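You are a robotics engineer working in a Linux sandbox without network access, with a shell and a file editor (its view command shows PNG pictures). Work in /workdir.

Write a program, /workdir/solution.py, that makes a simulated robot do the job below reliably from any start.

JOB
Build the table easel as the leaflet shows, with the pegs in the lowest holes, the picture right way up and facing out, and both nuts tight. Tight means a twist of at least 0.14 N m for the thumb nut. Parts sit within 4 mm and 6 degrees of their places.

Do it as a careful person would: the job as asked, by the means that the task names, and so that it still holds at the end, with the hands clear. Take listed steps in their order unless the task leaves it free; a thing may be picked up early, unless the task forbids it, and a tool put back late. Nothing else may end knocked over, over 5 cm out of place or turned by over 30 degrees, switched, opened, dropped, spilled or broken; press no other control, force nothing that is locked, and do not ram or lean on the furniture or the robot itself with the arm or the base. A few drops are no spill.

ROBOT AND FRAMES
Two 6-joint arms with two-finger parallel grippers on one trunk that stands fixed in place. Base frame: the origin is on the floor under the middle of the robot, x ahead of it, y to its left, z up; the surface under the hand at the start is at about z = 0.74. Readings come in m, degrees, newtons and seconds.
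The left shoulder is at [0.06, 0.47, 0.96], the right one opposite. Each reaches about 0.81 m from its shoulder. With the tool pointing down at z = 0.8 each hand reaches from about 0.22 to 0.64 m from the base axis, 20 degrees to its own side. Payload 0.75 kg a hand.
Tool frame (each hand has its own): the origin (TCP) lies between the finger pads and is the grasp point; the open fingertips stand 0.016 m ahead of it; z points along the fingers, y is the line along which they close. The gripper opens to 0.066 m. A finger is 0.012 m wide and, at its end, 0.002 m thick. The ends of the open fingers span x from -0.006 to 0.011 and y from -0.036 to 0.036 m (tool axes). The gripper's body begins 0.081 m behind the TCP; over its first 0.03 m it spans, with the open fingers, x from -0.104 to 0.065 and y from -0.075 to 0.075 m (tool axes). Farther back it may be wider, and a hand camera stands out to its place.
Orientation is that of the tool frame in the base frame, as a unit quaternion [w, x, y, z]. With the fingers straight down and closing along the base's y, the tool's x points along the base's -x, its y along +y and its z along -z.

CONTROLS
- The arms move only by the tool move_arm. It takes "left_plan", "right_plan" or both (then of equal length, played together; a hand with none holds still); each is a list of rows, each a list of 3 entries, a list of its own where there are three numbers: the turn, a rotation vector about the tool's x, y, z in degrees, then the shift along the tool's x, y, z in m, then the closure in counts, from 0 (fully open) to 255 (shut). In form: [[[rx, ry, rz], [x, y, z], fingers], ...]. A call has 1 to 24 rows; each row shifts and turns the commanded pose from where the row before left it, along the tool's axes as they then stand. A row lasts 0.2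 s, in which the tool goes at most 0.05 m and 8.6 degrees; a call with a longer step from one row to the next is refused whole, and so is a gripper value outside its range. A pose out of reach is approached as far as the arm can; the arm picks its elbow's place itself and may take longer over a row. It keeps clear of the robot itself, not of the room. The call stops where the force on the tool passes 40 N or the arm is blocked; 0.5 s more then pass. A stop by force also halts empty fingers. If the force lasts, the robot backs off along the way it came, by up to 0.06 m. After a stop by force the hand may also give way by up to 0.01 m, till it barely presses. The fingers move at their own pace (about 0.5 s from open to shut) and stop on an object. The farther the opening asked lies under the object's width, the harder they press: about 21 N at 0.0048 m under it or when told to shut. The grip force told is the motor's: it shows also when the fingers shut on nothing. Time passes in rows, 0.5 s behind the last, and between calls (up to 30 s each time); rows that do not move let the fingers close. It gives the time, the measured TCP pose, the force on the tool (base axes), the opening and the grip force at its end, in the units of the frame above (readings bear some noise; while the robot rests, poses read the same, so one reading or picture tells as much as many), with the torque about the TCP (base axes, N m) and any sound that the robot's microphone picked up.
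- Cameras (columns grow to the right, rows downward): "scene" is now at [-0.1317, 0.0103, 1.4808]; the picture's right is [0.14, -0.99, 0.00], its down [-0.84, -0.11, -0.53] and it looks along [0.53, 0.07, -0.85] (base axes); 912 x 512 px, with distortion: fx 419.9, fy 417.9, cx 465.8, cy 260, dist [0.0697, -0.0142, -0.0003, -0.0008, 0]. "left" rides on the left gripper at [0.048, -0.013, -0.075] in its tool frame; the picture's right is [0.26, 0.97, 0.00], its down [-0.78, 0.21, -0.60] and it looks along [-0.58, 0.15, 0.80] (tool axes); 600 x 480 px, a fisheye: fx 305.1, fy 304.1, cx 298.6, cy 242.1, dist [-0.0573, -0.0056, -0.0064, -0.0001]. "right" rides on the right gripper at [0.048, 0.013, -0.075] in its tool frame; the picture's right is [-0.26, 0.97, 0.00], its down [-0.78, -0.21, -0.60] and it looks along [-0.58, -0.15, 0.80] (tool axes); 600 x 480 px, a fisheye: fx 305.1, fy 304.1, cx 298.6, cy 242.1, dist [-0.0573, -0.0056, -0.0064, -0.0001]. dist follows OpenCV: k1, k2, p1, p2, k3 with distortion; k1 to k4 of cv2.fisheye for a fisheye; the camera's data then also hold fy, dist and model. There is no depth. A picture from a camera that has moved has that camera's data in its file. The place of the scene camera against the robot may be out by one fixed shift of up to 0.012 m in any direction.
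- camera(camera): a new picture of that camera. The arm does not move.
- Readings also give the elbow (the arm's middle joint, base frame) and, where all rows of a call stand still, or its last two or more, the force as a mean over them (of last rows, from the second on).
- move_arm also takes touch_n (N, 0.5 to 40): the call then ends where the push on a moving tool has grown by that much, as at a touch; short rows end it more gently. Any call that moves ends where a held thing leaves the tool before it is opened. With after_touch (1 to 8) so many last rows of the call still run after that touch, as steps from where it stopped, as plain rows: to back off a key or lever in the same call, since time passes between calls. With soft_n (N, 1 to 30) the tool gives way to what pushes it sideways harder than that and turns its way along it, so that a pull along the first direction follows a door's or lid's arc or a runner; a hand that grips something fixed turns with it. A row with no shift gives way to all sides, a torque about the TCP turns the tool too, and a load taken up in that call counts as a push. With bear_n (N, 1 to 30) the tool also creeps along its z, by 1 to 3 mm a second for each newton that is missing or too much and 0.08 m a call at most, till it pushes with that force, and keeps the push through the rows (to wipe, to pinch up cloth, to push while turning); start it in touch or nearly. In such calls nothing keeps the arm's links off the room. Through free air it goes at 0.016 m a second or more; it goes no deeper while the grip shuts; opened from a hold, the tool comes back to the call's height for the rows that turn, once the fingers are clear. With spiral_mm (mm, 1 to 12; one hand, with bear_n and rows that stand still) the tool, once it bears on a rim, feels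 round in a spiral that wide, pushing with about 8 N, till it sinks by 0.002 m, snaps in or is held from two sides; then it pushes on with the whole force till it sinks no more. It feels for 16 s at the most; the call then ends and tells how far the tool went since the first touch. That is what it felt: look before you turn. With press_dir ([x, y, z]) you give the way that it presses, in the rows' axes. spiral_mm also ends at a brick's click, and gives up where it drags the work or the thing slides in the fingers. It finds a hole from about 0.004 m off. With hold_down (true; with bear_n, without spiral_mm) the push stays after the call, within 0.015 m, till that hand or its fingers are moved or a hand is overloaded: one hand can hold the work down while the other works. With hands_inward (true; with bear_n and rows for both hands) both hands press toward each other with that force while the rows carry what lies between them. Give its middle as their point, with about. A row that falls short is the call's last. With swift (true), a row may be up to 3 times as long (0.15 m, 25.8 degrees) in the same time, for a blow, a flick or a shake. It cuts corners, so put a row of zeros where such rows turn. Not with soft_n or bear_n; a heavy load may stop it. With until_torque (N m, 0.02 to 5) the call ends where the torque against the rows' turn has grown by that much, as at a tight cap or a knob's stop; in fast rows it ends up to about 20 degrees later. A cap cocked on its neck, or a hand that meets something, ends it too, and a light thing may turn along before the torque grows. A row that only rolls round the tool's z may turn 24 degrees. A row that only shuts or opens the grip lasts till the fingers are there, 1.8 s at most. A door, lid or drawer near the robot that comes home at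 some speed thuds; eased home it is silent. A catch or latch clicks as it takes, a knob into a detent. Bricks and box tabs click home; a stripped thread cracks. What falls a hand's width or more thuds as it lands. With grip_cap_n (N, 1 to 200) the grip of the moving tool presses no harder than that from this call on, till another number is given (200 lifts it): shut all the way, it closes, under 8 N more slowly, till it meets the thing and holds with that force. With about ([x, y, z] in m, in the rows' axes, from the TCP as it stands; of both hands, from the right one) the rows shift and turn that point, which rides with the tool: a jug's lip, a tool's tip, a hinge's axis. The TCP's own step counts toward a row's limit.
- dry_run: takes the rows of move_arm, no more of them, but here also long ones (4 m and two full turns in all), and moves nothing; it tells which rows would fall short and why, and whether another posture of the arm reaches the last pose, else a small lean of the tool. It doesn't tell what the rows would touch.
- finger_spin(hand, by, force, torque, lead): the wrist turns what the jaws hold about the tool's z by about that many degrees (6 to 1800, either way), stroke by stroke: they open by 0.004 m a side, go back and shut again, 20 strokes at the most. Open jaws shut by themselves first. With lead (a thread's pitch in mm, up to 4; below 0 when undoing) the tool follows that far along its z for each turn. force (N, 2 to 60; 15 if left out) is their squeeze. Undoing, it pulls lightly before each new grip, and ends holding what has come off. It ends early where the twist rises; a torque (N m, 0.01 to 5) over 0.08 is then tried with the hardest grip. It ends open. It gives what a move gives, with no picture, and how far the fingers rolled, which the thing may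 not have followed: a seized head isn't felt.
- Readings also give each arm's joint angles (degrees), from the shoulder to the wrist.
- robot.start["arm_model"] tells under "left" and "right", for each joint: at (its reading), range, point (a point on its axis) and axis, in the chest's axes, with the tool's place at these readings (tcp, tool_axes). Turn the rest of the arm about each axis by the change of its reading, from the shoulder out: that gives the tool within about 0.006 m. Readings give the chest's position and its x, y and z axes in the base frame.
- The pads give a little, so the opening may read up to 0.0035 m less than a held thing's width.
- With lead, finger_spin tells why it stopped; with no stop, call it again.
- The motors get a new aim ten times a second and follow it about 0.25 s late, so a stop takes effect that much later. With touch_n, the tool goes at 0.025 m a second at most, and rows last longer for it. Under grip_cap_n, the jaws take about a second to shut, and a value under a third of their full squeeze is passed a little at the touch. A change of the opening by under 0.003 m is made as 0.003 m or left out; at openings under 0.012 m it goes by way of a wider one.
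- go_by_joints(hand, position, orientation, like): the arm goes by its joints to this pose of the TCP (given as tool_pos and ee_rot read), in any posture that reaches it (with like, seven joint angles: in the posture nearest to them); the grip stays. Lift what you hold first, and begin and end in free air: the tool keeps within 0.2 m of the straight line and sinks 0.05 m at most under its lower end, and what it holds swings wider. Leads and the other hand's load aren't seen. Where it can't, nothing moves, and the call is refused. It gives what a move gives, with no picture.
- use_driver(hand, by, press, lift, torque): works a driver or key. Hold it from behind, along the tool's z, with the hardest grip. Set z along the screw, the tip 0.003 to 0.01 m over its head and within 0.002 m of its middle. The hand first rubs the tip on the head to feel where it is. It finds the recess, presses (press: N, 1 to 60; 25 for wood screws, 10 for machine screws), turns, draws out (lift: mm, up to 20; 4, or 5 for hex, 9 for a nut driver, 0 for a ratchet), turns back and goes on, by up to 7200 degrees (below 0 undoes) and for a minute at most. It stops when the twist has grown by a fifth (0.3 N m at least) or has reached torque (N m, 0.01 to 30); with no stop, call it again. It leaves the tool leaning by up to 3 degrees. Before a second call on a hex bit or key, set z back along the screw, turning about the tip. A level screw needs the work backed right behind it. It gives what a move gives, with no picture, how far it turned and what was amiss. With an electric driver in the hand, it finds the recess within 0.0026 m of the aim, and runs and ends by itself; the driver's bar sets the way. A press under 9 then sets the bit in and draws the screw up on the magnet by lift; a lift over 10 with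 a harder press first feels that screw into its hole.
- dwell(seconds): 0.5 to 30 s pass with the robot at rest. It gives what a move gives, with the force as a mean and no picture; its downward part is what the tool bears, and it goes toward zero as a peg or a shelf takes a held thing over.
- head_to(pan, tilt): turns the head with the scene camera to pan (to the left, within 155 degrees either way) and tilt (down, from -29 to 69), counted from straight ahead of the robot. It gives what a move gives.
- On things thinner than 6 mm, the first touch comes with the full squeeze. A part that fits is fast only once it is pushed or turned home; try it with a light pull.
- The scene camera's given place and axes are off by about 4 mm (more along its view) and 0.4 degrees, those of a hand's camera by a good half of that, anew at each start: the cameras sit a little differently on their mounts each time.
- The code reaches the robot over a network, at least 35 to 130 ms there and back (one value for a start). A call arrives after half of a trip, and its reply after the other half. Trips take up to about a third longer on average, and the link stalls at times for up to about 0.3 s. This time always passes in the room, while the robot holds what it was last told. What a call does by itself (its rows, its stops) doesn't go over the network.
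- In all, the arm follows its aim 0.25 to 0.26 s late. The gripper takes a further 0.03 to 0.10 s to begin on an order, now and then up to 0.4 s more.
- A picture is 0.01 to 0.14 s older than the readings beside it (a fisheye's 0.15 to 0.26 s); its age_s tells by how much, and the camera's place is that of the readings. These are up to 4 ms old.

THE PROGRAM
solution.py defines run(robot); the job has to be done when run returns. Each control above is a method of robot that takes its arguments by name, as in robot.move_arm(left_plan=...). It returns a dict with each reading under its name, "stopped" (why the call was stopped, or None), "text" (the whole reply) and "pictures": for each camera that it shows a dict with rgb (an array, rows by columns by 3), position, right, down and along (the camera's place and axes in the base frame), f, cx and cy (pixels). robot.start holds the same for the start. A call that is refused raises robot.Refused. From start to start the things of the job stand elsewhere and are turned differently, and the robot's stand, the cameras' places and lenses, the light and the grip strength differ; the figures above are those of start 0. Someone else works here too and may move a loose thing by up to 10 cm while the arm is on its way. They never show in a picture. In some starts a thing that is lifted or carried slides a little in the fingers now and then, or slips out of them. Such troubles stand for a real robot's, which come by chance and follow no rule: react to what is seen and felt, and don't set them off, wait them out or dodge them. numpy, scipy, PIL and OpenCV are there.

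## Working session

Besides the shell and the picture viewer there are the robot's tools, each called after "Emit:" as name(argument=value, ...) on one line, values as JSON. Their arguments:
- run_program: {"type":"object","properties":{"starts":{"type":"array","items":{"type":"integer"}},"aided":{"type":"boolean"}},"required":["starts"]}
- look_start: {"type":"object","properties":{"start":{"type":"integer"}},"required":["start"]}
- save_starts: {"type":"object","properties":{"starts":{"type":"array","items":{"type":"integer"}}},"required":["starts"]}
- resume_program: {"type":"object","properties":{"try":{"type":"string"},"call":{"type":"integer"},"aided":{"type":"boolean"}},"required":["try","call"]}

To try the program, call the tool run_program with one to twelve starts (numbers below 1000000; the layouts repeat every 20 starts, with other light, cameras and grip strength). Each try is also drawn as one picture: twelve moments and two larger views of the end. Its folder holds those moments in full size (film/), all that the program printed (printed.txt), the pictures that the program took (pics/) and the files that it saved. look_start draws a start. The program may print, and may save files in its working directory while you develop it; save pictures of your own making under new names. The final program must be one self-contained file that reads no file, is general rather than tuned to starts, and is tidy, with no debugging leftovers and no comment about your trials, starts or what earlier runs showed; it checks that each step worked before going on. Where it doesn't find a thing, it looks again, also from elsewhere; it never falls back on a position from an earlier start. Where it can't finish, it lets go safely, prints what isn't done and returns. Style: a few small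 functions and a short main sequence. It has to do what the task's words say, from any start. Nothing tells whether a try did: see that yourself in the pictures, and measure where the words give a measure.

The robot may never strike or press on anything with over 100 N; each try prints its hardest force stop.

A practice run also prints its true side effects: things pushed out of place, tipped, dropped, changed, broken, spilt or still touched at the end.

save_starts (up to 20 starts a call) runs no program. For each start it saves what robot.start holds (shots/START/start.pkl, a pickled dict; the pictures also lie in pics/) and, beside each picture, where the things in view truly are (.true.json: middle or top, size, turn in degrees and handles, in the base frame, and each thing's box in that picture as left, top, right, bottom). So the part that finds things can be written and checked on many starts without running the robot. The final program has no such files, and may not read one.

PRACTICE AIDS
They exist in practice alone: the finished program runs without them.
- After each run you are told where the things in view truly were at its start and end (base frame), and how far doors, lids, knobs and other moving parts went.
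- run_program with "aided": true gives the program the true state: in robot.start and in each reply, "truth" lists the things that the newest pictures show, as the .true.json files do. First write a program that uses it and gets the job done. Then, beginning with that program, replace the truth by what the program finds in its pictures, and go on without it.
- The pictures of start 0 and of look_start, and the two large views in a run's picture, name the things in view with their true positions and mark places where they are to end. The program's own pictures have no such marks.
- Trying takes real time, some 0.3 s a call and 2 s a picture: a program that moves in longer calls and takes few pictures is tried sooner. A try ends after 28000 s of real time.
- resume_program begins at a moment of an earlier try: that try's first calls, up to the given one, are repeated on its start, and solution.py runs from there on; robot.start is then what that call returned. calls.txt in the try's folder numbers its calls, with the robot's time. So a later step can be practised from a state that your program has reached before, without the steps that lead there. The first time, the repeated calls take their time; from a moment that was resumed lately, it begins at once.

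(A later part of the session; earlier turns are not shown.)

View /workdir/v/a.png

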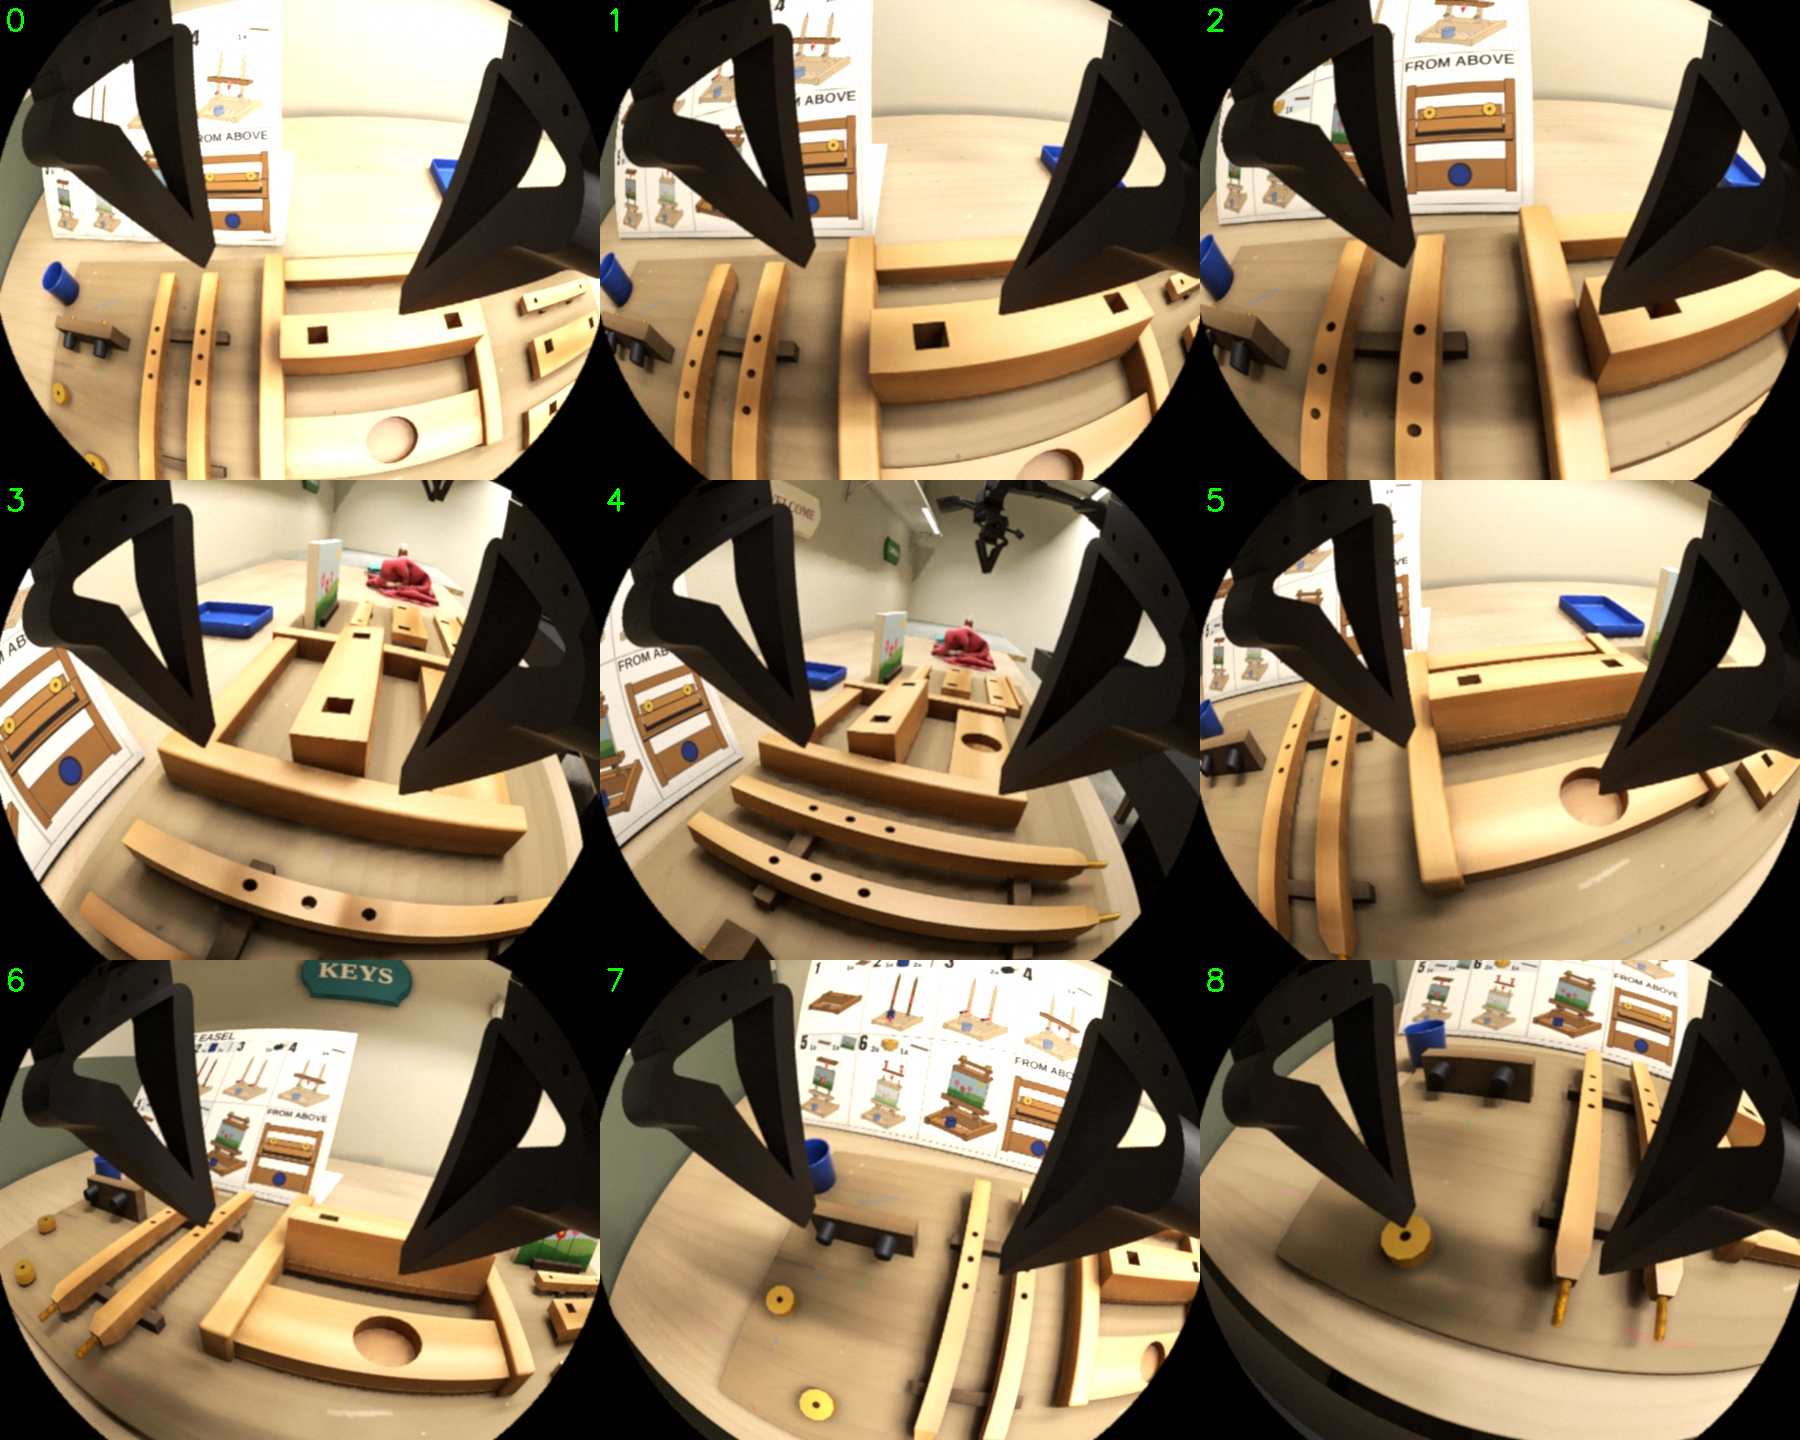

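View /workdir/v/c.png

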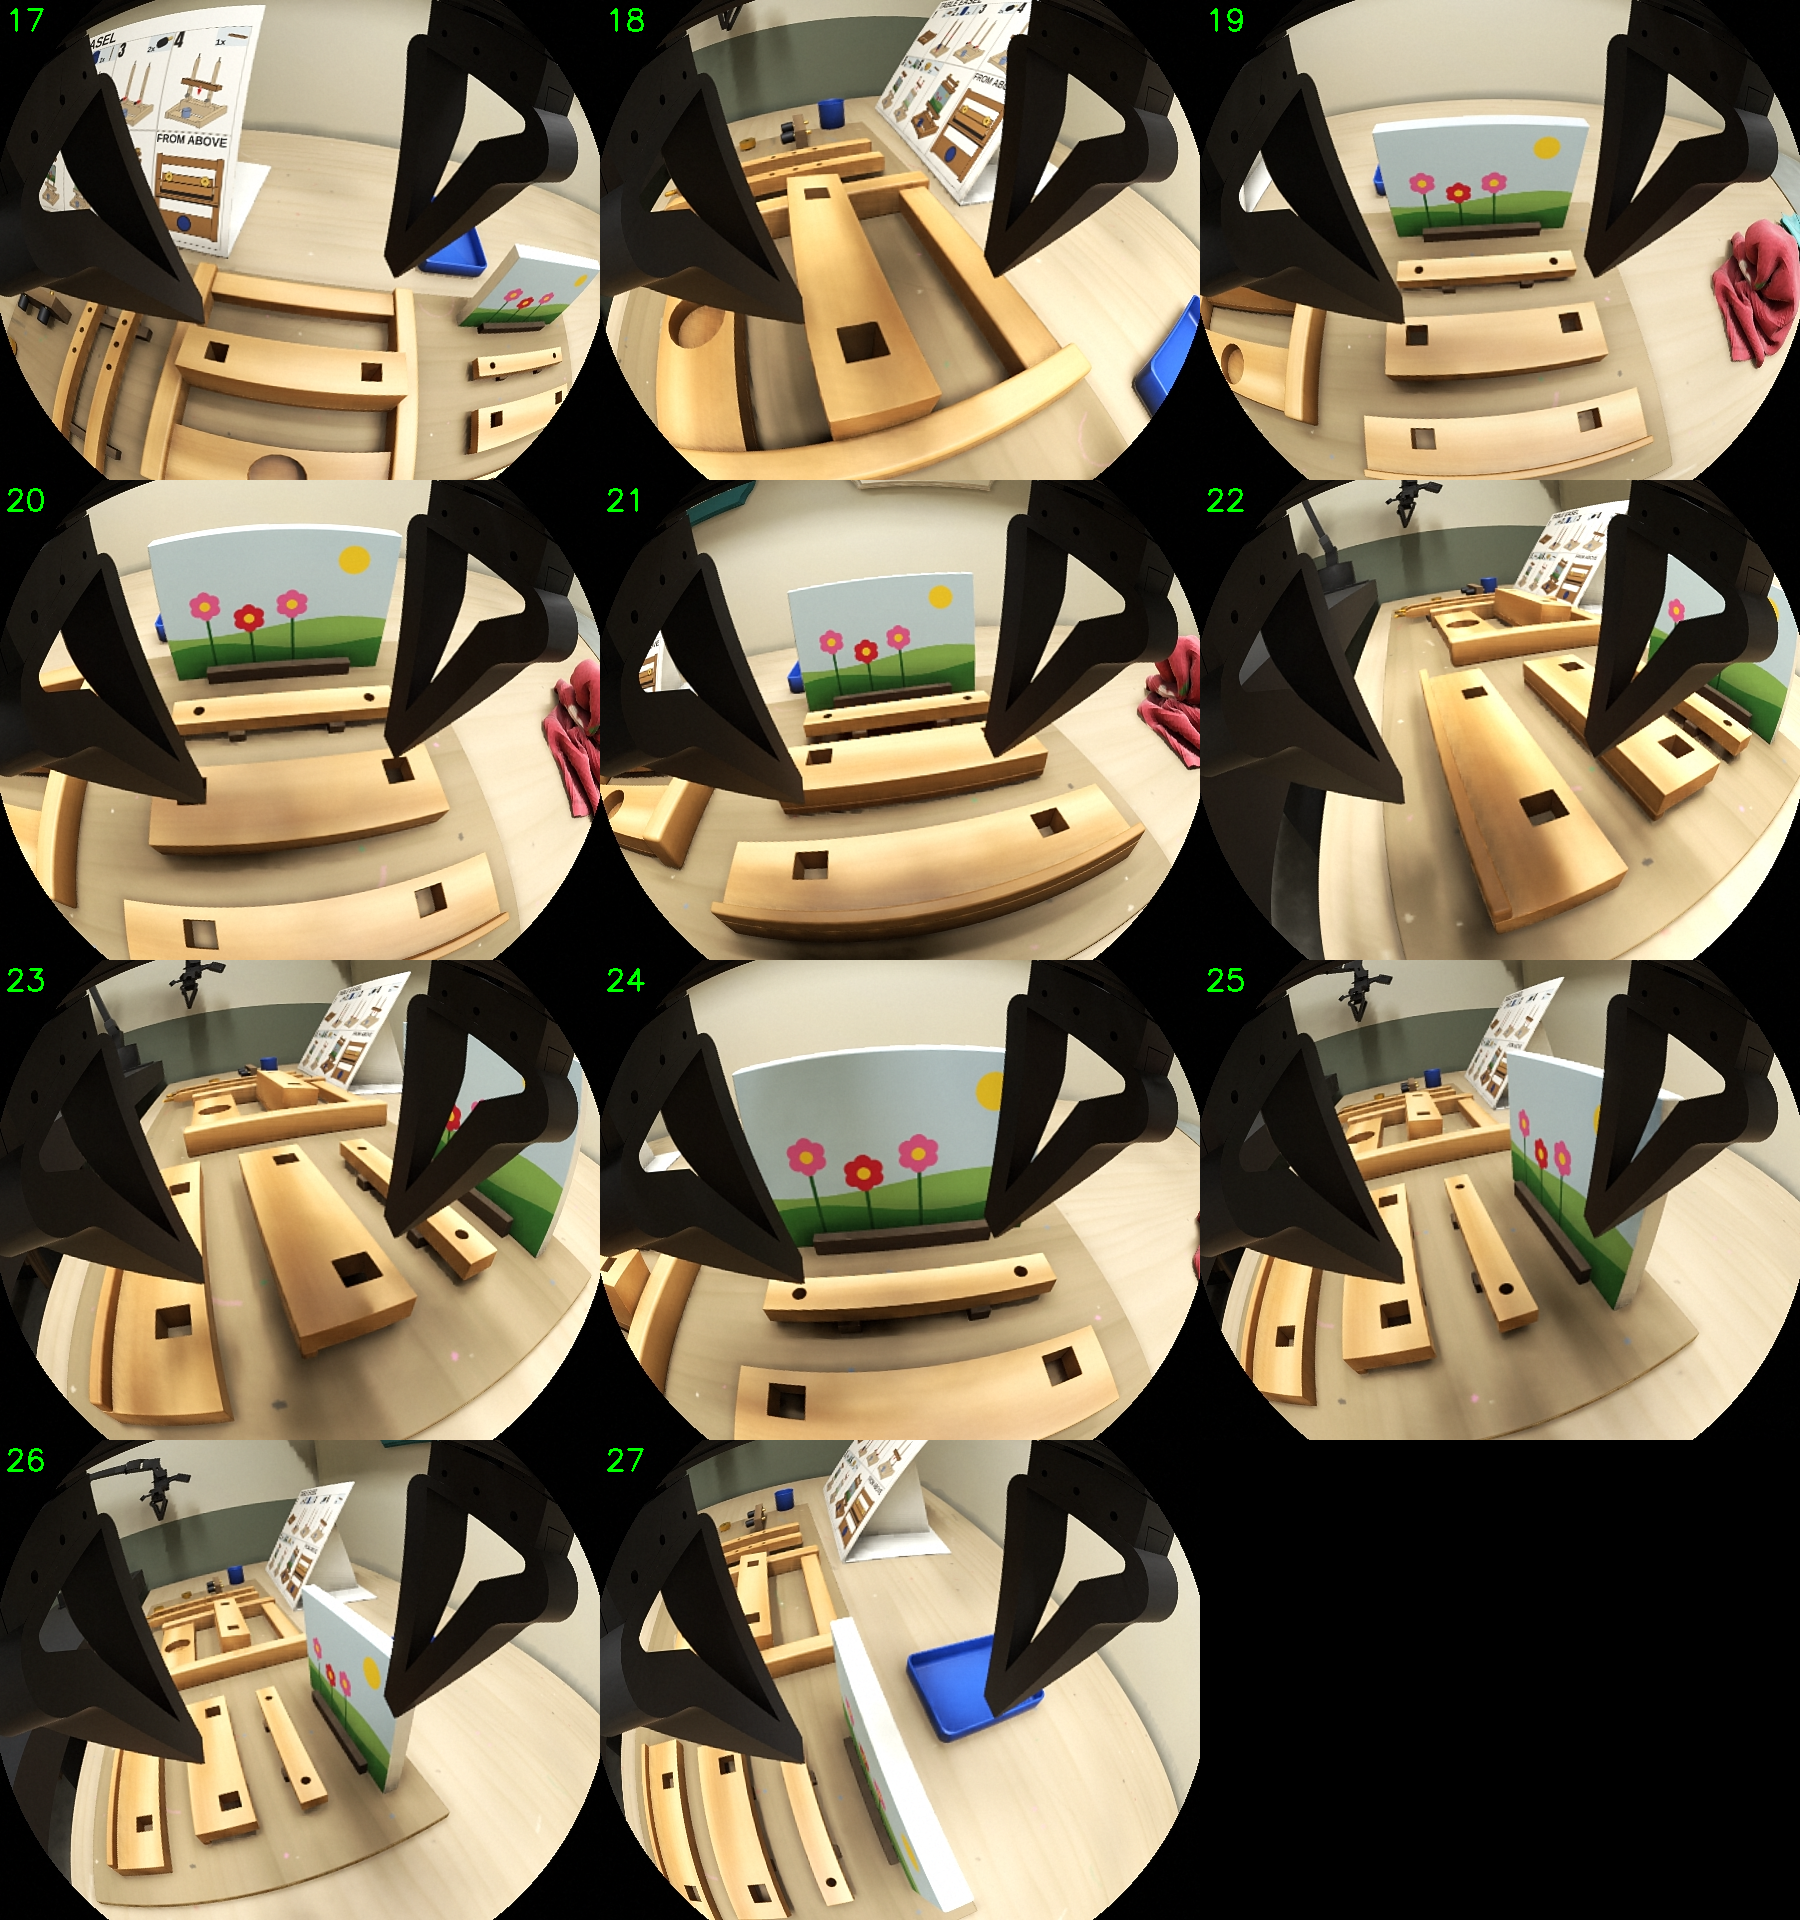

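View /workdir/v/b.png

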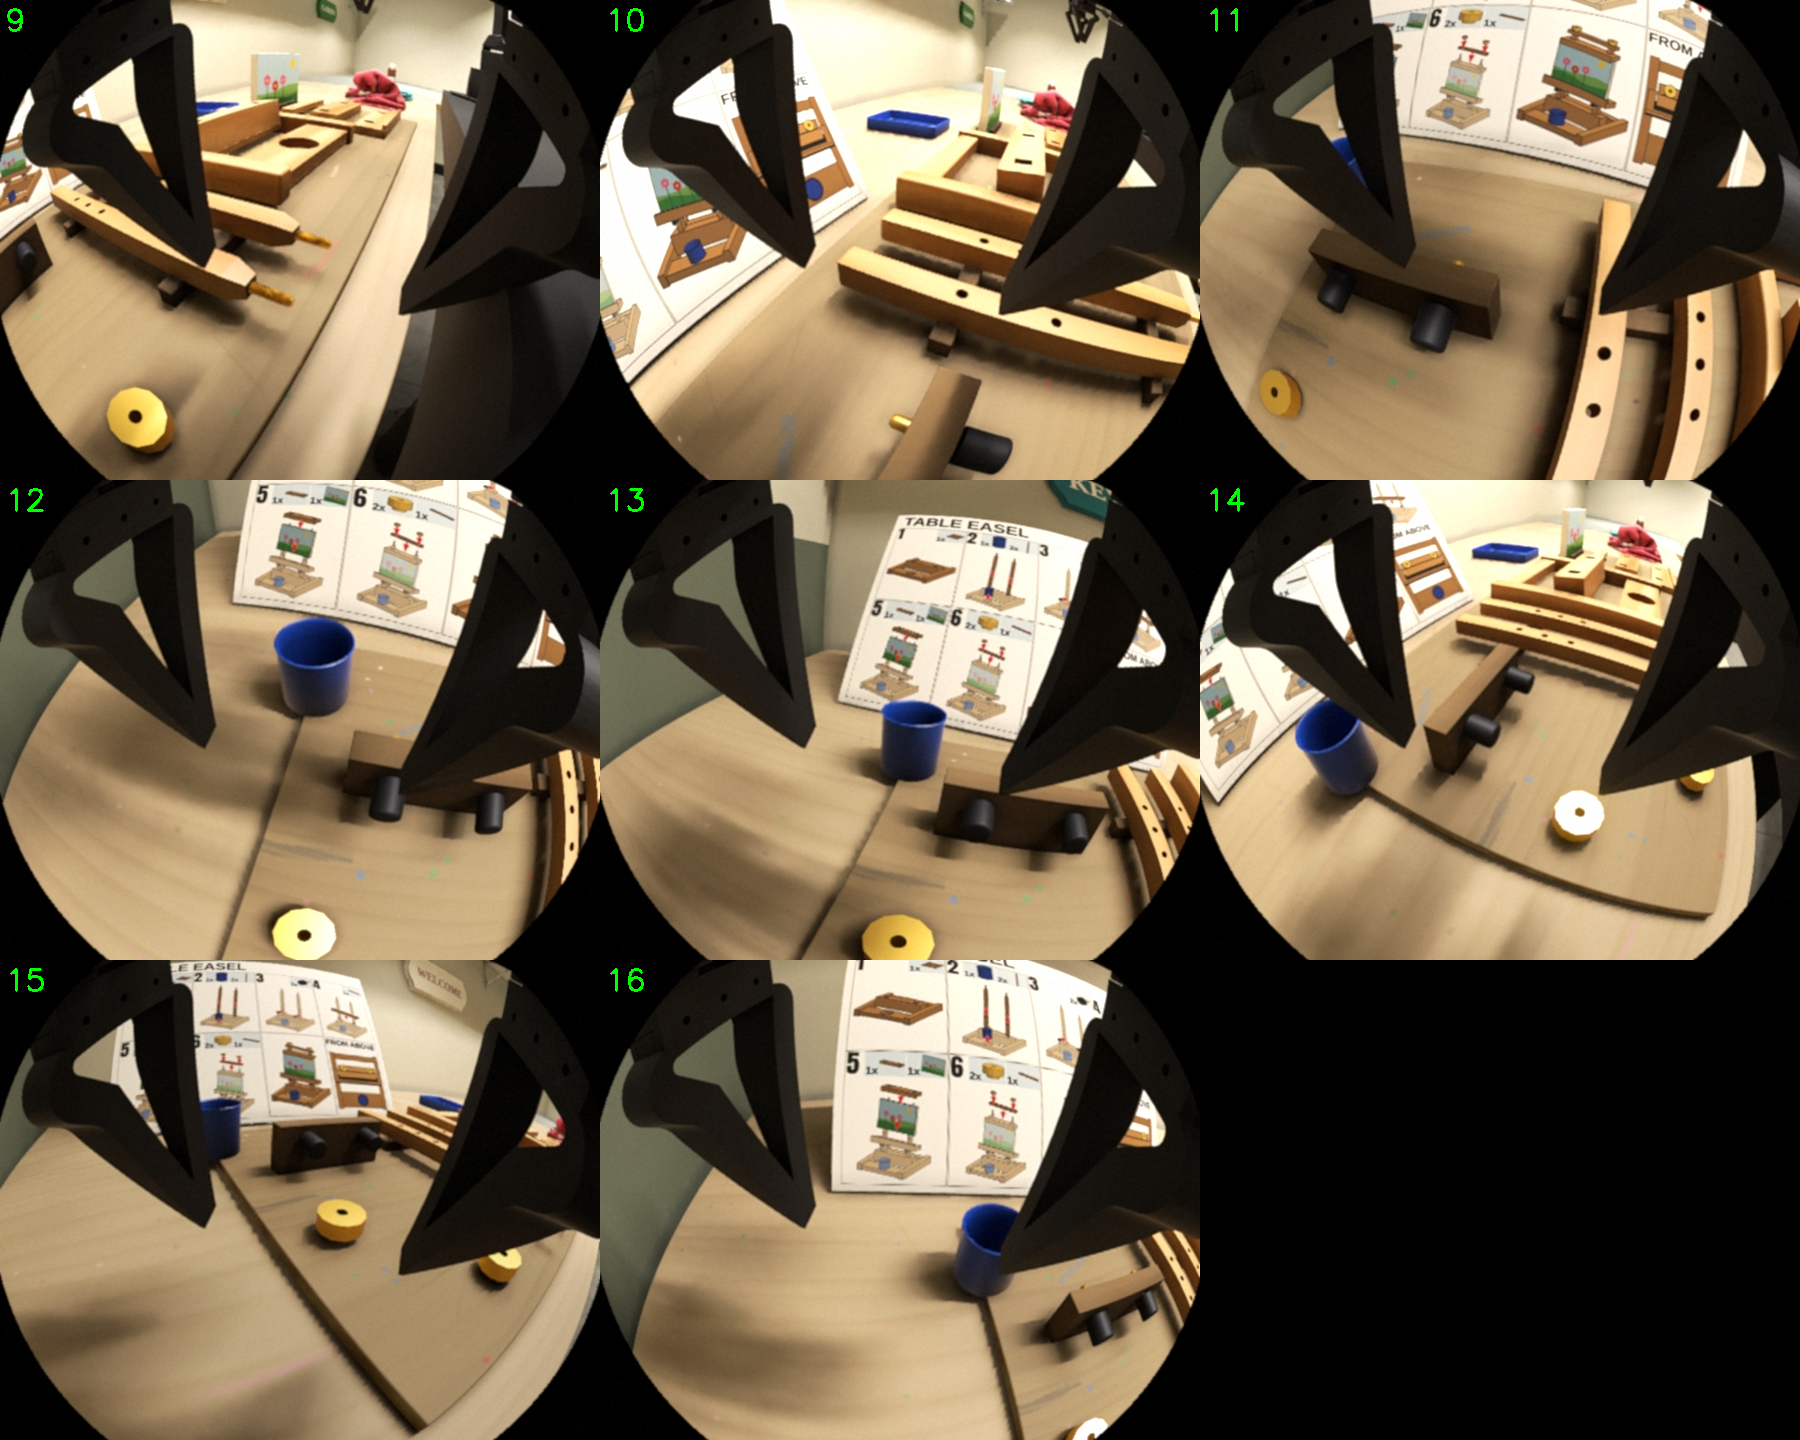

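```bash
cd /workdir; cat > dev/kin.py <<'EOF'
import numpy as np, cv2, pickle, time
from scipy.spatial.transform import Rotation
inv, norm = np.linalg.inv, np.linalg.norm
X, Y, Z = np.eye(3)
def rot(v): return cv2.Rodrigues(np.radians(np.asarray(v,float)))[0]
def turn_of(R): return np.degrees(Rotation.from_matrix(R[:3,:3]).as_rotvec())
def pose(p=(0,0,0), R=np.eye(3)):
    T=np.eye(4); T[:3,:3]=R; T[:3,3]=p; return T
def turn(v): return pose(R=rot(v))
def at(T,P): return np.asarray(P,float)@T[:3,:3].T+T[:3,3]
def unit(v): return np.asarray(v,float)/norm(v)
DOWN=np.diag([-1.,1,-1])
def ori(yaw=0,pitch=0,roll=0): return rot([0,0,yaw])@rot([0,-pitch,0])@DOWN@rot([0,0,roll])
SIDE={'left':-1,'right':1}
UPPER=np.array([59.55,0,300.]); FORE=300.; HAND=199.7
LOW=np.array([-175,-104,2,-175,-105,-175.]); HIGH=np.array([175,70,178,175,126,175.])
def shoulder(h): return np.array([60,-470*SIDE[h],960.])
def frames(h,q):
    s=SIDE[h]
    a=pose(shoulder(h),rot(Z*s*q[0])); b=a@turn(Y*q[1]); c=b@pose(UPPER,rot(Y*q[2]))
    d=c@pose(Z*FORE,rot(Z*s*q[3])); e=d@turn(Y*q[4]); f=e@pose(Z*HAND,rot(Z*s*q[5]))
    return a,b,c,d,e,f
def fk(h,q): return frames(h,q)[-1]
def jac(h,q):
    F=frames(h,q); s=SIDE[h]
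    ax=np.array([T[:3,k]*g for T,k,g in zip(F,(2,1,1,2,1,2),(s,1,1,s,1,s))])
    return np.vstack([np.cross(ax,[F[-1][:3,3]-T[:3,3] for T in F]).T*np.pi/180,ax.T])
def ik(h,T,near=(0,0,90,0,60,0)):
    s=SIDE[h]; w=T[:3,3]-HAND*T[:3,2]-shoulder(h); L=norm(UPPER); d=norm(w)
    c=(d*d-L*L-FORE**2)/(2*L*FORE)
    if abs(c)>1: return None
    bend=np.arccos(c); off=np.arctan2(UPPER[0],UPPER[2])
    q=np.degrees([s*np.arctan2(w[1],w[0]),np.arctan2(np.hypot(*w[:2]),w[2])-np.arctan2(FORE*np.sin(bend),L+FORE*c)-off,bend+off])
    R=(rot(Z*s*q[0])@rot(Y*(q[1]+q[2]))).T@T[:3,:3]
    a,b,c=np.degrees([np.arctan2(R[1,2],R[0,2]),np.arccos(np.clip(R[2,2],-1,1)),np.arctan2(R[2,1],-R[2,0])])
    opts=[np.r_[q,(np.array(o)+180)%360-180] for o in ((s*a,b,s*c),(s*a+180,-b,s*c+180))]
    return min(opts,key=lambda o:np.abs(o-near).sum())
def tool(r,h):
    w,x,y,z=r[h+'_ee_rot']; return pose(np.array(r[h+'_tool_pos'])*1000,Rotation.from_quat([x,y,z,w]).as_matrix())
def joints(r,h): return np.delete(r[h+'_joint angles'],2)
EOF
python3 -c "
import sys; sys.path.insert(0,'dev')
from kin import *
np.set_printoptions(precision=2,suppress=True,linewidth=200)
for s in range(0,20,3):
    r=pickle.load(open(f'shots/{s}/start.pkl','rb'))
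    print(r['chest position'],r['head pan, tilt'],r['pictures']['scene']['position'],[ (fk(h,np.delete(r['arm_model'][h]['at'],2))[:3,3]-tool(r,h)[:3,3]) for h in SIDE], [ (round(p['f']),round(p['cx']),p['rgb'].shape[:2]) for p in r['pictures'].values()])
L=pickle.load(open('runs/004_start1/log.pkl','rb'))
prev=None
for k,h,T,r in L:
    if k=='move' and h=='right':
        T=T.copy(); T[:3,3]*=1000
        q=ik(h,tool(r,h),joints(r,h)); qc=ik(h,T,q)
        W=np.r_[np.array(r[h+'_contact_force'])/1000,np.array(r[h+'_wrist_torque'])*np.pi/180]
        tau=jac(h,q).T@W*180/np.pi
        print(q-joints(r,h),'dq',qc-q,'dir',np.sign(q-prev).astype(int) if prev is not None else '','tau',tau); prev=q
"
```

```text
[-0.0001, 0.0, 0.9598] [7.8, 57.9] [-0.13  0.01  1.48] [array([-0.3 , -0.04, -0.1 ]), array([-0.09,  0.04,  0.3 ])] [(420, 466, (512, 912)), (305, 299, (480, 600)), (305, 299, (480, 600))]
[0.0001, -0.0001, 0.9599] [-0.6, 51.7] [-0.12 -0.    1.49] [array([-0.16,  0.02, -0.05]), array([-0.01,  0.06,  0.02])] [(302, 466, (512, 912)), (305, 299, (480, 600)), (305, 299, (480, 600))]
[-0.0, -0.0, 0.9602] [4.2, 41.5] [-0.11  0.01  1.51] [array([-0.13,  0.09,  0.19]), array([-0.19, -0.05,  0.05])] [(344, 466, (512, 912)), (305, 299, (480, 600)), (305, 299, (480, 600))]
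[0.0003, 0.0001, 0.96] [-6.5, 42.1] [-0.11 -0.01  1.5 ] [array([ 0.04, -0.1 , -0.03]), array([-0.04,  0.06,  0.09])] [(364, 466, (512, 912)), (305, 299, (480, 600)), (305, 299, (480, 600))]
[-0.0001, 0.0001, 0.9601] [7.4, 52.2] [-0.12  0.01  1.49] [array([-0.1 ,  0.05, -0.11]), array([ 0.08,  0.09, -0.  ])] [(370, 466, (512, 912)), (305, 299, (480, 600)), (305, 299, (480, 600))]
[-0.0002, -0.0001, 0.9598] [-9.2, 56.2] [-0.13 -0.01  1.48] [array([-0.13,  0.02,  0.1 ]), array([-0.12, -0.07,  0.18])] [(383, 466, (512, 912)), (305, 299, (480, 600)), (305, 299, (480, 600))]
[-0.0002, 0.0001, 0.96] [-7.2, 45.4] [-0.12 -0.01  1.5 ] [array([0.01, 0.08, 0.07]), array([-0.01, -0.11, -0.07])] [(330, 466, (512, 912)), (305, 299, (480, 600)), (305, 299, (480, 600))]
[ 0.01 -0.04  0.14  0.   -0.1  -0.02] dq [ 0.17 -1.13  0.64 -0.5   0.2   0.4 ] dir  tau [ 0.03 -0.12 -2.48  0.05 -1.81  0.04]
[ 0.02 -0.1   0.16 -0.08 -0.13  0.01] dq [ 0.06 -0.2   0.81 -0.02 -0.45 -0.13] dir [ 1  1 -1 -1  1  1] tau [-0.01  1.63  3.23  0.07  2.65  0.01]
[-0.01  0.04 -0.03  0.05 -0.05 -0.07] dq [-0.22 -1.25  0.37  0.38 -0.4  -0.51] dir [-1 -1  1  1 -1 -1] tau [-0.36  0.27 -2.28  0.06 -1.54 -0.05]
[ 0.04 -0.05  0.07 -0.07 -0.19  0.12] dq [ 0.11 -1.01  0.58 -0.53  0.3   0.94] dir [-1 -1  1 -1  1  1] tau [ 0.15  0.03 -2.18  0.17 -1.65  0.06]
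[-0.01  0.03 -0.   -0.08 -0.1   0.04] dq [-0.09  1.14  0.36 -0.62 -0.63  0.57] dir [-1  1  1  1 -1 -1] tau [ 0.02 -1.15 -1.09  0.06 -0.07  0.06]
[ 0.07  0.07 -0.05 -0.26  0.02  0.33] dq [ 0.98 -0.56  0.89 -2.15 -0.18  2.44] dir [ 1 -1  1 -1 -1  1] tau [ 0.12 -0.05 -1.96 -0.22 -0.6   0.04]
[ 0.02  0.02  0.03  0.05  0.02 -0.06] dq [-0.22  1.02 -0.27 -1.   -0.36  0.19] dir [-1  1  1  1  1 -1] tau [ 0.77  0.46  2.32 -0.2   0.96  0.05]
[-0.04  0.05  0.05  0.12  0.03 -0.06] dq [ 0.08  0.93 -0.49 -1.16 -0.34  0.96] dir [-1  1 -1 -1  1  1] tau [ 0.67  0.12  1.84 -0.21  0.81 -0.01]
[-0.02 -0.04 -0.01 -0.01 -0.05  0.04] dq [ 0.4   0.75 -0.21 -1.18  0.48  1.44] dir [ 1  1 -1 -1 -1  1] tau [-0.48  0.06  1.97  0.04  0.98  0.06]
[-0.02 -0.07  0.   -0.07  0.02  0.14] dq [-0.18  0.3   0.04 -0.91 -0.43  0.03] dir [-1  1 -1  1  1 -1] tau [ 0.92  0.63  2.89 -0.25  1.37  0.08]
[ 0.03 -0.04  0.05  0.06 -0.01  0.07] dq [-0.03 -1.88  0.17 -0.91 -0.33  0.6 ] dir [-1 -1 -1 -1  1  1] tau [ 0.01  1.71  1.13 -0.3  -0.38 -0.02]
[0.02 0.04 0.04 0.06 0.03 0.14] dq [ 0.53  0.54 -0.07 -0.96  0.02  0.61] dir [ 1  1 -1 -1  1  1] tau [0.34 0.58 2.67 0.13 1.7  0.03]
[ 0.01  0.05  0.01 -0.05 -0.06  0.17] dq [-0.04 -1.11  0.17 -0.65  0.73  0.8 ] dir [-1 -1  1 -1  1  1] tau [-0.04 -0.04 -2.3   0.07 -1.77  0.01]
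```

```bash
cd /workdir; cat > dev/mv.py <<'EOF'
np.set_printoptions(precision=2,suppress=True,linewidth=200)
def rows_to(A,B,g,step=40,ang=7):
    w=turn_of(A[:3,:3].T@B[:3,:3])
    n=max(1,int(np.ceil(max(norm(B[:3,3]-A[:3,3])/step,norm(w)/ang))))
    out=[]; P=A
    for i in range(1,n+1):
        N=pose(A[:3,3]+(B[:3,3]-A[:3,3])*i/n,A[:3,:3]@rot(w*i/n)); D=inv(P)@N
        out.append([turn_of(D).tolist(),(D[:3,3]/1000).tolist(),g]); P=N
    return out
LOG=[]
class A:
    def __init__(s,robot,h):
        s.robot,s.h,s.r,s.g=robot,h,robot.start,0; s.cmd=tool(s.r,h)
    @property
    def q(s): return ik(s.h,tool(s.r,s.h),joints(s.r,s.h))
    def note(s,r,k='move'):
        s.r=r; LOG.append((k,s.h,s.cmd,r))
        ex=[x for x in r['text'].split('\n') if not x.startswith(('left_','right_','chest','head','t:','left joints','right joints'))]
        if ex or r['stopped']: print(s.h,r['stopped'],ex)
        return r
    def jump(s,T):
        x,y,z,w=Rotation.from_matrix(T[:3,:3]).as_quat(); s.cmd=T
        return s.note(s.robot.go_by_joints(hand=s.h,position=(T[:3,3]/1000).tolist(),orientation=[w,x,y,z],like=np.insert(ik(s.h,T,s.q),2,0).tolist()),'jump')
    def go(s,T,step=40,ang=7,still=0,**kw):
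        if ik(s.h,T) is None: print('unreachable',T[:3,3]); return
        rows=rows_to(s.cmd,T,s.g,step,ang)+[[[0,0,0],[0,0,0],s.g]]*still; s.cmd=T
        for i in range(0,len(rows),24): r=s.note(s.robot.move_arm(**{s.h+'_plan':rows[i:i+24]},**kw))
        return r
    def shot(s,c=None):
        r=s.robot.camera(camera=c or s.h); LOG.append(('pic',c or s.h,s.r,r)); return r
    def show(s,t=''):
        print(t,'t',s.r['t'],'pos',tool(s.r,s.h)[:3,3],'q',s.q,'dq',ik(s.h,s.cmd,s.q)-s.q,'F',s.r[s.h+'_contact_force'],s.r[s.h+'_wrist_torque'],'w',s.r[s.h+'_grip_width'],s.r[s.h+'_grip_force'])
def truth(r,name): return [t for t in r['truth'] if t['name']==name]
EOF
cat > dev/x3.py <<'EOF'
def run(robot):
    L,R=A(robot,'left'),A(robot,'right')
    B=np.array(truth(robot.start,'easel work board')[0]['centre'])*[1000,1000,0]
    L.jump(pose((350,450,1000),ori())); L.show()
    R.jump(pose((380,-200,950),ori(20,20))); R.show()
    q0=ik('right',R.cmd,R.q)
    for d in [0,.25,.5,.75,1,1.5,2,2.25,2.5,2.25,2,1.75,1.5,1.25,1,.75,.5,.25,0,-.25,-.5,-1,-1,-1,2,-1,-2,0]:
        R.go(fk('right',q0+d)); print(d,R.q-q0,'tau',jac('right',R.q).T@np.r_[np.array(R.r['right_contact_force'])/1000*180/np.pi,R.r['right_wrist_torque']])
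    R.note(robot.dwell(seconds=5)); print('dwell',R.q-q0)
    # drag the base by its beam
    for z in (900,850): R.go(pose(B+(72,-20,z),ori(90,0))); R.shot()
    R.go(pose(B+(72,-20,800),ori(90,0)),step=10); R.shot(); R.show()
    R.g=255; R.go(R.cmd,still=3); R.show(); R.shot()
    for i in range(4):
        R.go(pose((0,0,12))@R.cmd,step=6); R.show(); print(truth(R.shot(),'easel base'))
    R.go(pose((-60,0,0))@R.cmd,step=10); R.show(); print(truth(R.shot(),'easel base'))
    R.go(pose((0,0,-48))@R.cmd,step=6); R.show(); print(truth(R.shot(),'easel base'))
    R.g=0; R.go(R.cmd,still=3)
    R.go(pose((0,0,100))@R.cmd); print(truth(R.shot('scene'),'easel base'))
    pickle.dump(LOG,open('log.pkl','wb'))
EOF
cat dev/kin.py dev/mv.py dev/x3.py > solution.py
```

```text
(no output)
```

Emit:
run_program(starts=[1], aided=true)

```text
start 1: the program ran to its end; ended at 49 s after 54 calls; force stops 1, the hardest at 40 N; side effects: none; picture: runs/005_start1/film.png
truly, at the start (base frame, m): easel upright middle [0.378, 0.115, 0.769], turned -90.0 degrees; ledge peg middle [0.428, 0.293, 0.777], turned -90.0 degrees; easel upright middle [0.378, 0.165, 0.769], turned -90.0 degrees; ledge peg middle [0.428, 0.237, 0.777], turned -90.0 degrees; canvas ledge middle [0.293, -0.315, 0.761], turned -90.0 degrees; flower canvas middle [0.514, -0.315, 0.812], turned -90.0 degrees; canvas clamp bar middle [0.377, -0.315, 0.762], turned -90.0 degrees; easel head rail middle [0.449, -0.315, 0.764], turned -90.0 degrees; blue dipper pot middle [0.494, 0.347, 0.772], turned -179.0 degrees; thumb nut middle [0.269, 0.249, 0.756], turned 131.0 degrees; thumb nut middle [0.345, 0.314, 0.756], turned -112.0 degrees; easel base middle [0.419, -0.05, 0.776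], turned -90.0 degrees; easel work board middle [0.389, -0.05, 0.764], turned -90.0 degrees; blue tray middle [0.649, -0.235, 0.752], turned -90.0 degrees; easel leaflet middle [0.682, 0.245, 0.873], turned -95.0 degrees
truly, at the end (base frame, m): easel upright middle [0.378, 0.115, 0.769], turned -90.0 degrees; ledge peg middle [0.428, 0.293, 0.777], turned -90.0 degrees; easel upright middle [0.378, 0.165, 0.769], turned -90.0 degrees; ledge peg middle [0.428, 0.237, 0.777], turned -90.0 degrees; canvas ledge middle [0.293, -0.315, 0.761], turned -90.0 degrees; flower canvas middle [0.514, -0.315, 0.812], turned -90.0 degrees; canvas clamp bar middle [0.377, -0.315, 0.762], turned -90.0 degrees; easel head rail middle [0.449, -0.315, 0.764], turned -90.0 degrees; blue dipper pot middle [0.494, 0.347, 0.772], turned -179.0 degrees; thumb nut middle [0.269, 0.249, 0.756], turned 131.0 degrees; thumb nut middle [0.345, 0.314, 0.756], turned -112.0 degrees; easel base middle [0.431, -0.047, 0.776], turned -89.0 degrees; easel work board middle [0.389, -0.05, 0.764], turned -90.0 degrees; blue tray middle [0.649, -0.235, 0.752], turned -90.0 degrees; easel leaflet middle [0.682, 0.245, 0.873], turned -95.0 degrees
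 0.15  0.02] F [-1.3, -3.5, -0.7] [0.12, -0.23, 0.07] w 0.0126 0.0
right None ['stops so far: 1, the hardest at 40 N']
 t 38.6 pos [459.9 -68.8 819.2] q [ 45.13  52.64  51.99  -0.12  74.91 -45.16] dq [-0.2   0.96 -0.45  0.12 -0.05  0.09] F [-2.9, -3.9, -3.4] [0.18, -0.24, 0.03] w 0.0 25.8
[{'name': 'easel base', 'centre': [0.431, -0.047, 0.776], 'size': [0.22, 0.23, 0.054], 'yaw': -89.0, 'tilt': 0, 'foot_top_z': [0.749, 0.803]}]
right None ['stops so far: 1, the hardest at 40 N']
 t 39.6 pos [458.3 -70.7 823.1] q [ 45.11  52.34  51.8   -0.12  76.08 -45.02] dq [-0.18  0.39 -0.94  0.12  0.32 -0.05] F [1.2, 0.5, -4.9] [0.14, -0.24, 0.01] w 0.0 25.2
[{'name': 'easel base', 'centre': [0.431, -0.047, 0.776], 'size': [0.22, 0.23, 0.054], 'yaw': -89.0, 'tilt': 0, 'foot_top_z': [0.749, 0.803]}]
right None ['stops so far: 1, the hardest at 40 N']
 t 40.6 pos [458.3 -70.5 835. ] q [ 45.13  51.7   50.71  -0.12  77.93 -45.01] dq [-0.2   0.25 -0.67  0.12  0.08 -0.06] F [-0.4, -0.5, -4.7] [0.19, -0.23, 0.0] w 0.0 26.2
[{'name': 'easel base', 'centre': [0.431, -0.047, 0.776], 'size': [0.22, 0.23, 0.054], 'yaw': -89.0, 'tilt': 0, 'foot_top_z': [0.749, 0.803]}]
right None ['stops so far: 1, the hardest at 40 N']
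 t 41.7 pos [458.6 -70.1 848.5] q [ 45.09  51.05  49.34   0.    79.96 -45.07] dq [-0.16  0.2  -0.28 -0.   -0.26 -0.  ] F [0.2, 0.1, -4.5] [0.15, -0.27, 0.0] w 0.0 25.7
[{'name': 'easel base', 'centre': [0.431, -0.047, 0.776], 'size': [0.22, 0.23, 0.054], 'yaw': -89.0, 'tilt': 0, 'foot_top_z': [0.749, 0.803]}]
right None ['stops so far: 1, the hardest at 40 N']
 t 43.5 pos [401.1 -68.8 852.5] q [ 49.68  40.99  67.51  -0.13  71.4  -40.61] dq [-0.12  0.2   0.54  0.13 -0.64  0.16] F [9.6, 10.3, -0.8] [-0.17, 0.23, -0.02] w 0.0 25.7
[{'name': 'easel base', 'centre': [0.431, -0.047, 0.776], 'size': [0.22, 0.23, 0.054], 'yaw': -89.0, 'tilt': 0, 'foot_top_z': [0.749, 0.803]}]
right None ['stops so far: 1, the hardest at 40 N']
 t 45.7 pos [403.6 -64.4 827.3] q [ 49.76  42.25  70.33  -0.1   64.89 -40.52] dq [-0.21  2.98 -0.03  0.1  -0.42  0.07] F [0.4, 0.5, 3.3] [-0.14, 0.18, 0.0] w 0.0 25.8
[{'name': 'easel base', 'centre': [0.431, -0.047, 0.776], 'size': [0.22, 0.23, 0.054], 'yaw': -89.0, 'tilt': 0, 'foot_top_z': [0.749, 0.803]}]
right None ['stops so far: 1, the hardest at 40 N']
right None ['stops so far: 1, the hardest at 40 N']
[{'name': 'easel base', 'centre': [0.431, -0.047, 0.776], 'size': [0.22, 0.23, 0.054], 'yaw': -89.0, 'tilt': 0, 'foot_top_z': [0.749, 0.803]}]
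```

```bash
cd /workdir; cat runs/005_start1/printed.txt | cut -c1-260
```

```text
 t 1.5 pos [350.7 448.7 992.2] q [  4.18  -9.89 114.16   0.02  77.56   4.29] dq [-0.23 -1.7   0.16 -0.02 -0.3  -0.34] F [7.6, -1.3, 2.2] [0.08, 0.21, -0.03] w 0.0659 0.0
 t 2.9 pos [ 378.7 -201.   934.8] q [ 43.88   5.95 109.12 -10.25  49.52  29.8 ] dq [ 0.07 -2.13  0.16 -0.35 -0.53 -0.14] F [6.1, 5.4, -0.2] [-0.1, 0.18, -0.09] w 0.0659 0.0
0 [-0.16  2.01  0.05  0.14  0.12 -0.15] tau [ 0.23  0.51 -1.98  0.   -1.25  0.03]
0.25 [ 0.29  1.98  0.44 -0.01  0.1   0.52] tau [-0.04  0.3  -2.28 -0.17 -1.54 -0.  ]
0.5 [0.34 1.97 0.67 0.54 0.27 0.29] tau [-0.23  0.22 -1.57 -0.28 -1.07 -0.06]
0.75 [0.54 1.89 0.75 0.9  0.76 0.61] tau [-0.39  0.21 -0.61 -0.21 -0.64 -0.02]
1 [0.97 1.94 0.98 0.71 0.87 1.04] tau [-0.06 -0.33 -1.44 -0.21 -0.91 -0.06]
1.5 [1.37 1.93 1.73 1.3  1.34 1.4 ] tau [-0.25 -0.6  -0.17 -0.16 -0.05 -0.03]
2 [2.   2.2  1.92 1.67 1.94 2.31] tau [-0.08 -0.89 -0.86 -0.18 -0.41 -0.08]
2.25 [2.14 2.45 2.14 2.33 2.36 2.21] tau [-0.28 -0.73 -0.2  -0.2  -0.01 -0.03]
2.5 [2.28 2.46 2.56 2.64 2.3  2.23] tau [-0.13 -0.7  -0.64 -0.17 -0.16 -0.03]
2.25 [2.28 2.49 2.56 2.54 2.34 2.17] tau [-0.09 -0.37  0.28  0.08  0.12  0.03]
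2 [2.09 2.44 2.62 2.33 2.02 1.75] tau [0.06 0.36 0.89 0.16 0.54 0.04]
1.75 [1.89 2.51 2.17 1.92 2.11 1.87] tau [0.13 0.64 1.52 0.27 0.59 0.07]
1.5 [1.68 2.53 2.14 1.69 1.82 1.67] tau [0.17 1.01 1.13 0.2  0.49 0.02]
1.25 [1.53 2.52 1.97 1.2  1.58 1.44] tau [0.3  1.1  1.52 0.27 0.71 0.05]
1 [1.17 2.45 1.9  1.25 1.27 1.07] tau [-0.22  1.09  1.24  0.08  0.55  0.05]
0.75 [0.92 2.47 1.6  1.   0.96 0.69] tau [0.15 1.66 1.38 0.24 0.41 0.06]
0.5 [0.84 2.4  1.36 0.59 0.82 0.83] tau [0.01 1.51 0.67 0.13 0.02 0.02]
0.25 [0.42 2.31 0.87 0.54 0.73 0.39] tau [0.2  1.92 1.13 0.22 0.17 0.05]
0 [0.36 2.06 0.76 0.12 0.19 0.2 ] tau [0.21 1.41 0.52 0.23 0.   0.09]
-0.25 [ 0.03  1.94  0.28  0.05  0.15 -0.01] tau [0.33 1.7  0.84 0.28 0.01 0.09]
-0.5 [-0.23  1.71  0.07 -0.16  0.01 -0.2 ] tau [-0.    1.88  0.9   0.15  0.04  0.05]
-1 [-0.67  1.23 -0.39 -0.9  -0.58 -0.66] tau [0.49 1.85 1.23 0.35 0.14 0.05]
-1 [-0.67  1.21 -0.44 -0.98 -0.6  -0.62] tau [-0.01  2.32  1.76  0.22  0.3   0.05]
-1 [-0.76  1.16 -0.5  -0.81 -0.58 -0.8 ] tau [ 0.45  1.67  0.56  0.24 -0.2   0.01]
2 [2.09 2.07 2.34 1.66 1.32 2.21] tau [-0.32 -1.23 -1.   -0.24 -0.25 -0.04]
-1 [-0.74  0.93 -0.07 -0.8  -0.52 -0.66] tau [-0.13  1.82  0.95  0.12  0.13  0.06]
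-2 [-1.91  0.09 -1.32 -1.44 -1.51 -2.  ] tau [0.26 1.7  1.   0.26 0.19 0.07]
0 [-0.38 -0.01  0.32  0.01 -0.32 -0.59] tau [-0.   -1.16 -1.21 -0.17 -0.54 -0.06]
dwell [-0.22  0.07  0.49 -0.03 -0.11 -0.37]
 t 36.4 pos [462.6 -68.4 822.2] q [ 44.88  52.16  52.36   0.13  74.11 -46.04] dq [ 0.04  2.39 -0.29 -0.13 -0.73  0.97] F [2.2, 0.7, 28.4] [-0.47, 1.19, 0.29] w 0.0659 0.0
right stopped in row 1 (right hand): the force on the tool passed its limit at 40 N (the readings are from after the stop); the commanded pose is now the measured one ['stops so far: 1, the hardest at 40 N', 'stopped in row 1 (right hand): the force on the too
 t 37.5 pos [463.  -66.8 817.7] q [ 45.13  52.54  52.5   -0.36  73.24 -45.09] dq [-0.21  2.01 -0.43  0.36  0.15  0.02] F [-1.3, -3.5, -0.7] [0.12, -0.23, 0.07] w 0.0126 0.0
right None ['stops so far: 1, the hardest at 40 N']
 t 38.6 pos [459.9 -68.8 819.2] q [ 45.13  52.64  51.99  -0.12  74.91 -45.16] dq [-0.2   0.96 -0.45  0.12 -0.05  0.09] F [-2.9, -3.9, -3.4] [0.18, -0.24, 0.03] w 0.0 25.8
[{'name': 'easel base', 'centre': [0.431, -0.047, 0.776], 'size': [0.22, 0.23, 0.054], 'yaw': -89.0, 'tilt': 0, 'foot_top_z': [0.749, 0.803]}]
right None ['stops so far: 1, the hardest at 40 N']
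 t 39.6 pos [458.3 -70.7 823.1] q [ 45.11  52.34  51.8   -0.12  76.08 -45.02] dq [-0.18  0.39 -0.94  0.12  0.32 -0.05] F [1.2, 0.5, -4.9] [0.14, -0.24, 0.01] w 0.0 25.2
[{'name': 'easel base', 'centre': [0.431, -0.047, 0.776], 'size': [0.22, 0.23, 0.054], 'yaw': -89.0, 'tilt': 0, 'foot_top_z': [0.749, 0.803]}]
right None ['stops so far: 1, the hardest at 40 N']
 t 40.6 pos [458.3 -70.5 835. ] q [ 45.13  51.7   50.71  -0.12  77.93 -45.01] dq [-0.2   0.25 -0.67  0.12  0.08 -0.06] F [-0.4, -0.5, -4.7] [0.19, -0.23, 0.0] w 0.0 26.2
[{'name': 'easel base', 'centre': [0.431, -0.047, 0.776], 'size': [0.22, 0.23, 0.054], 'yaw': -89.0, 'tilt': 0, 'foot_top_z': [0.749, 0.803]}]
right None ['stops so far: 1, the hardest at 40 N']
 t 41.7 pos [458.6 -70.1 848.5] q [ 45.09  51.05  49.34   0.    79.96 -45.07] dq [-0.16  0.2  -0.28 -0.   -0.26 -0.  ] F [0.2, 0.1, -4.5] [0.15, -0.27, 0.0] w 0.0 25.7
[{'name': 'easel base', 'centre': [0.431, -0.047, 0.776], 'size': [0.22, 0.23, 0.054], 'yaw': -89.0, 'tilt': 0, 'foot_top_z': [0.749, 0.803]}]
right None ['stops so far: 1, the hardest at 40 N']
 t 43.5 pos [401.1 -68.8 852.5] q [ 49.68  40.99  67.51  -0.13  71.4  -40.61] dq [-0.12  0.2   0.54  0.13 -0.64  0.16] F [9.6, 10.3, -0.8] [-0.17, 0.23, -0.02] w 0.0 25.7
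[{'name': 'easel base', 'centre': [0.431, -0.047, 0.776], 'size': [0.22, 0.23, 0.054], 'yaw': -89.0, 'tilt': 0, 'foot_top_z': [0.749, 0.803]}]
right None ['stops so far: 1, the hardest at 40 N']
 t 45.7 pos [403.6 -64.4 827.3] q [ 49.76  42.25  70.33  -0.1   64.89 -40.52] dq [-0.21  2.98 -0.03  0.1  -0.42  0.07] F [0.4, 0.5, 3.3] [-0.14, 0.18, 0.0] w 0.0 25.8
[{'name': 'easel base', 'centre': [0.431, -0.047, 0.776], 'size': [0.22, 0.23, 0.054], 'yaw': -89.0, 'tilt': 0, 'foot_top_z': [0.749, 0.803]}]
right None ['stops so far: 1, the hardest at 40 N']
right None ['stops so far: 1, the hardest at 40 N']
[{'name': 'easel base', 'centre': [0.431, -0.047, 0.776], 'size': [0.22, 0.23, 0.054], 'yaw': -89.0, 'tilt': 0, 'foot_top_z': [0.749, 0.803]}]
```

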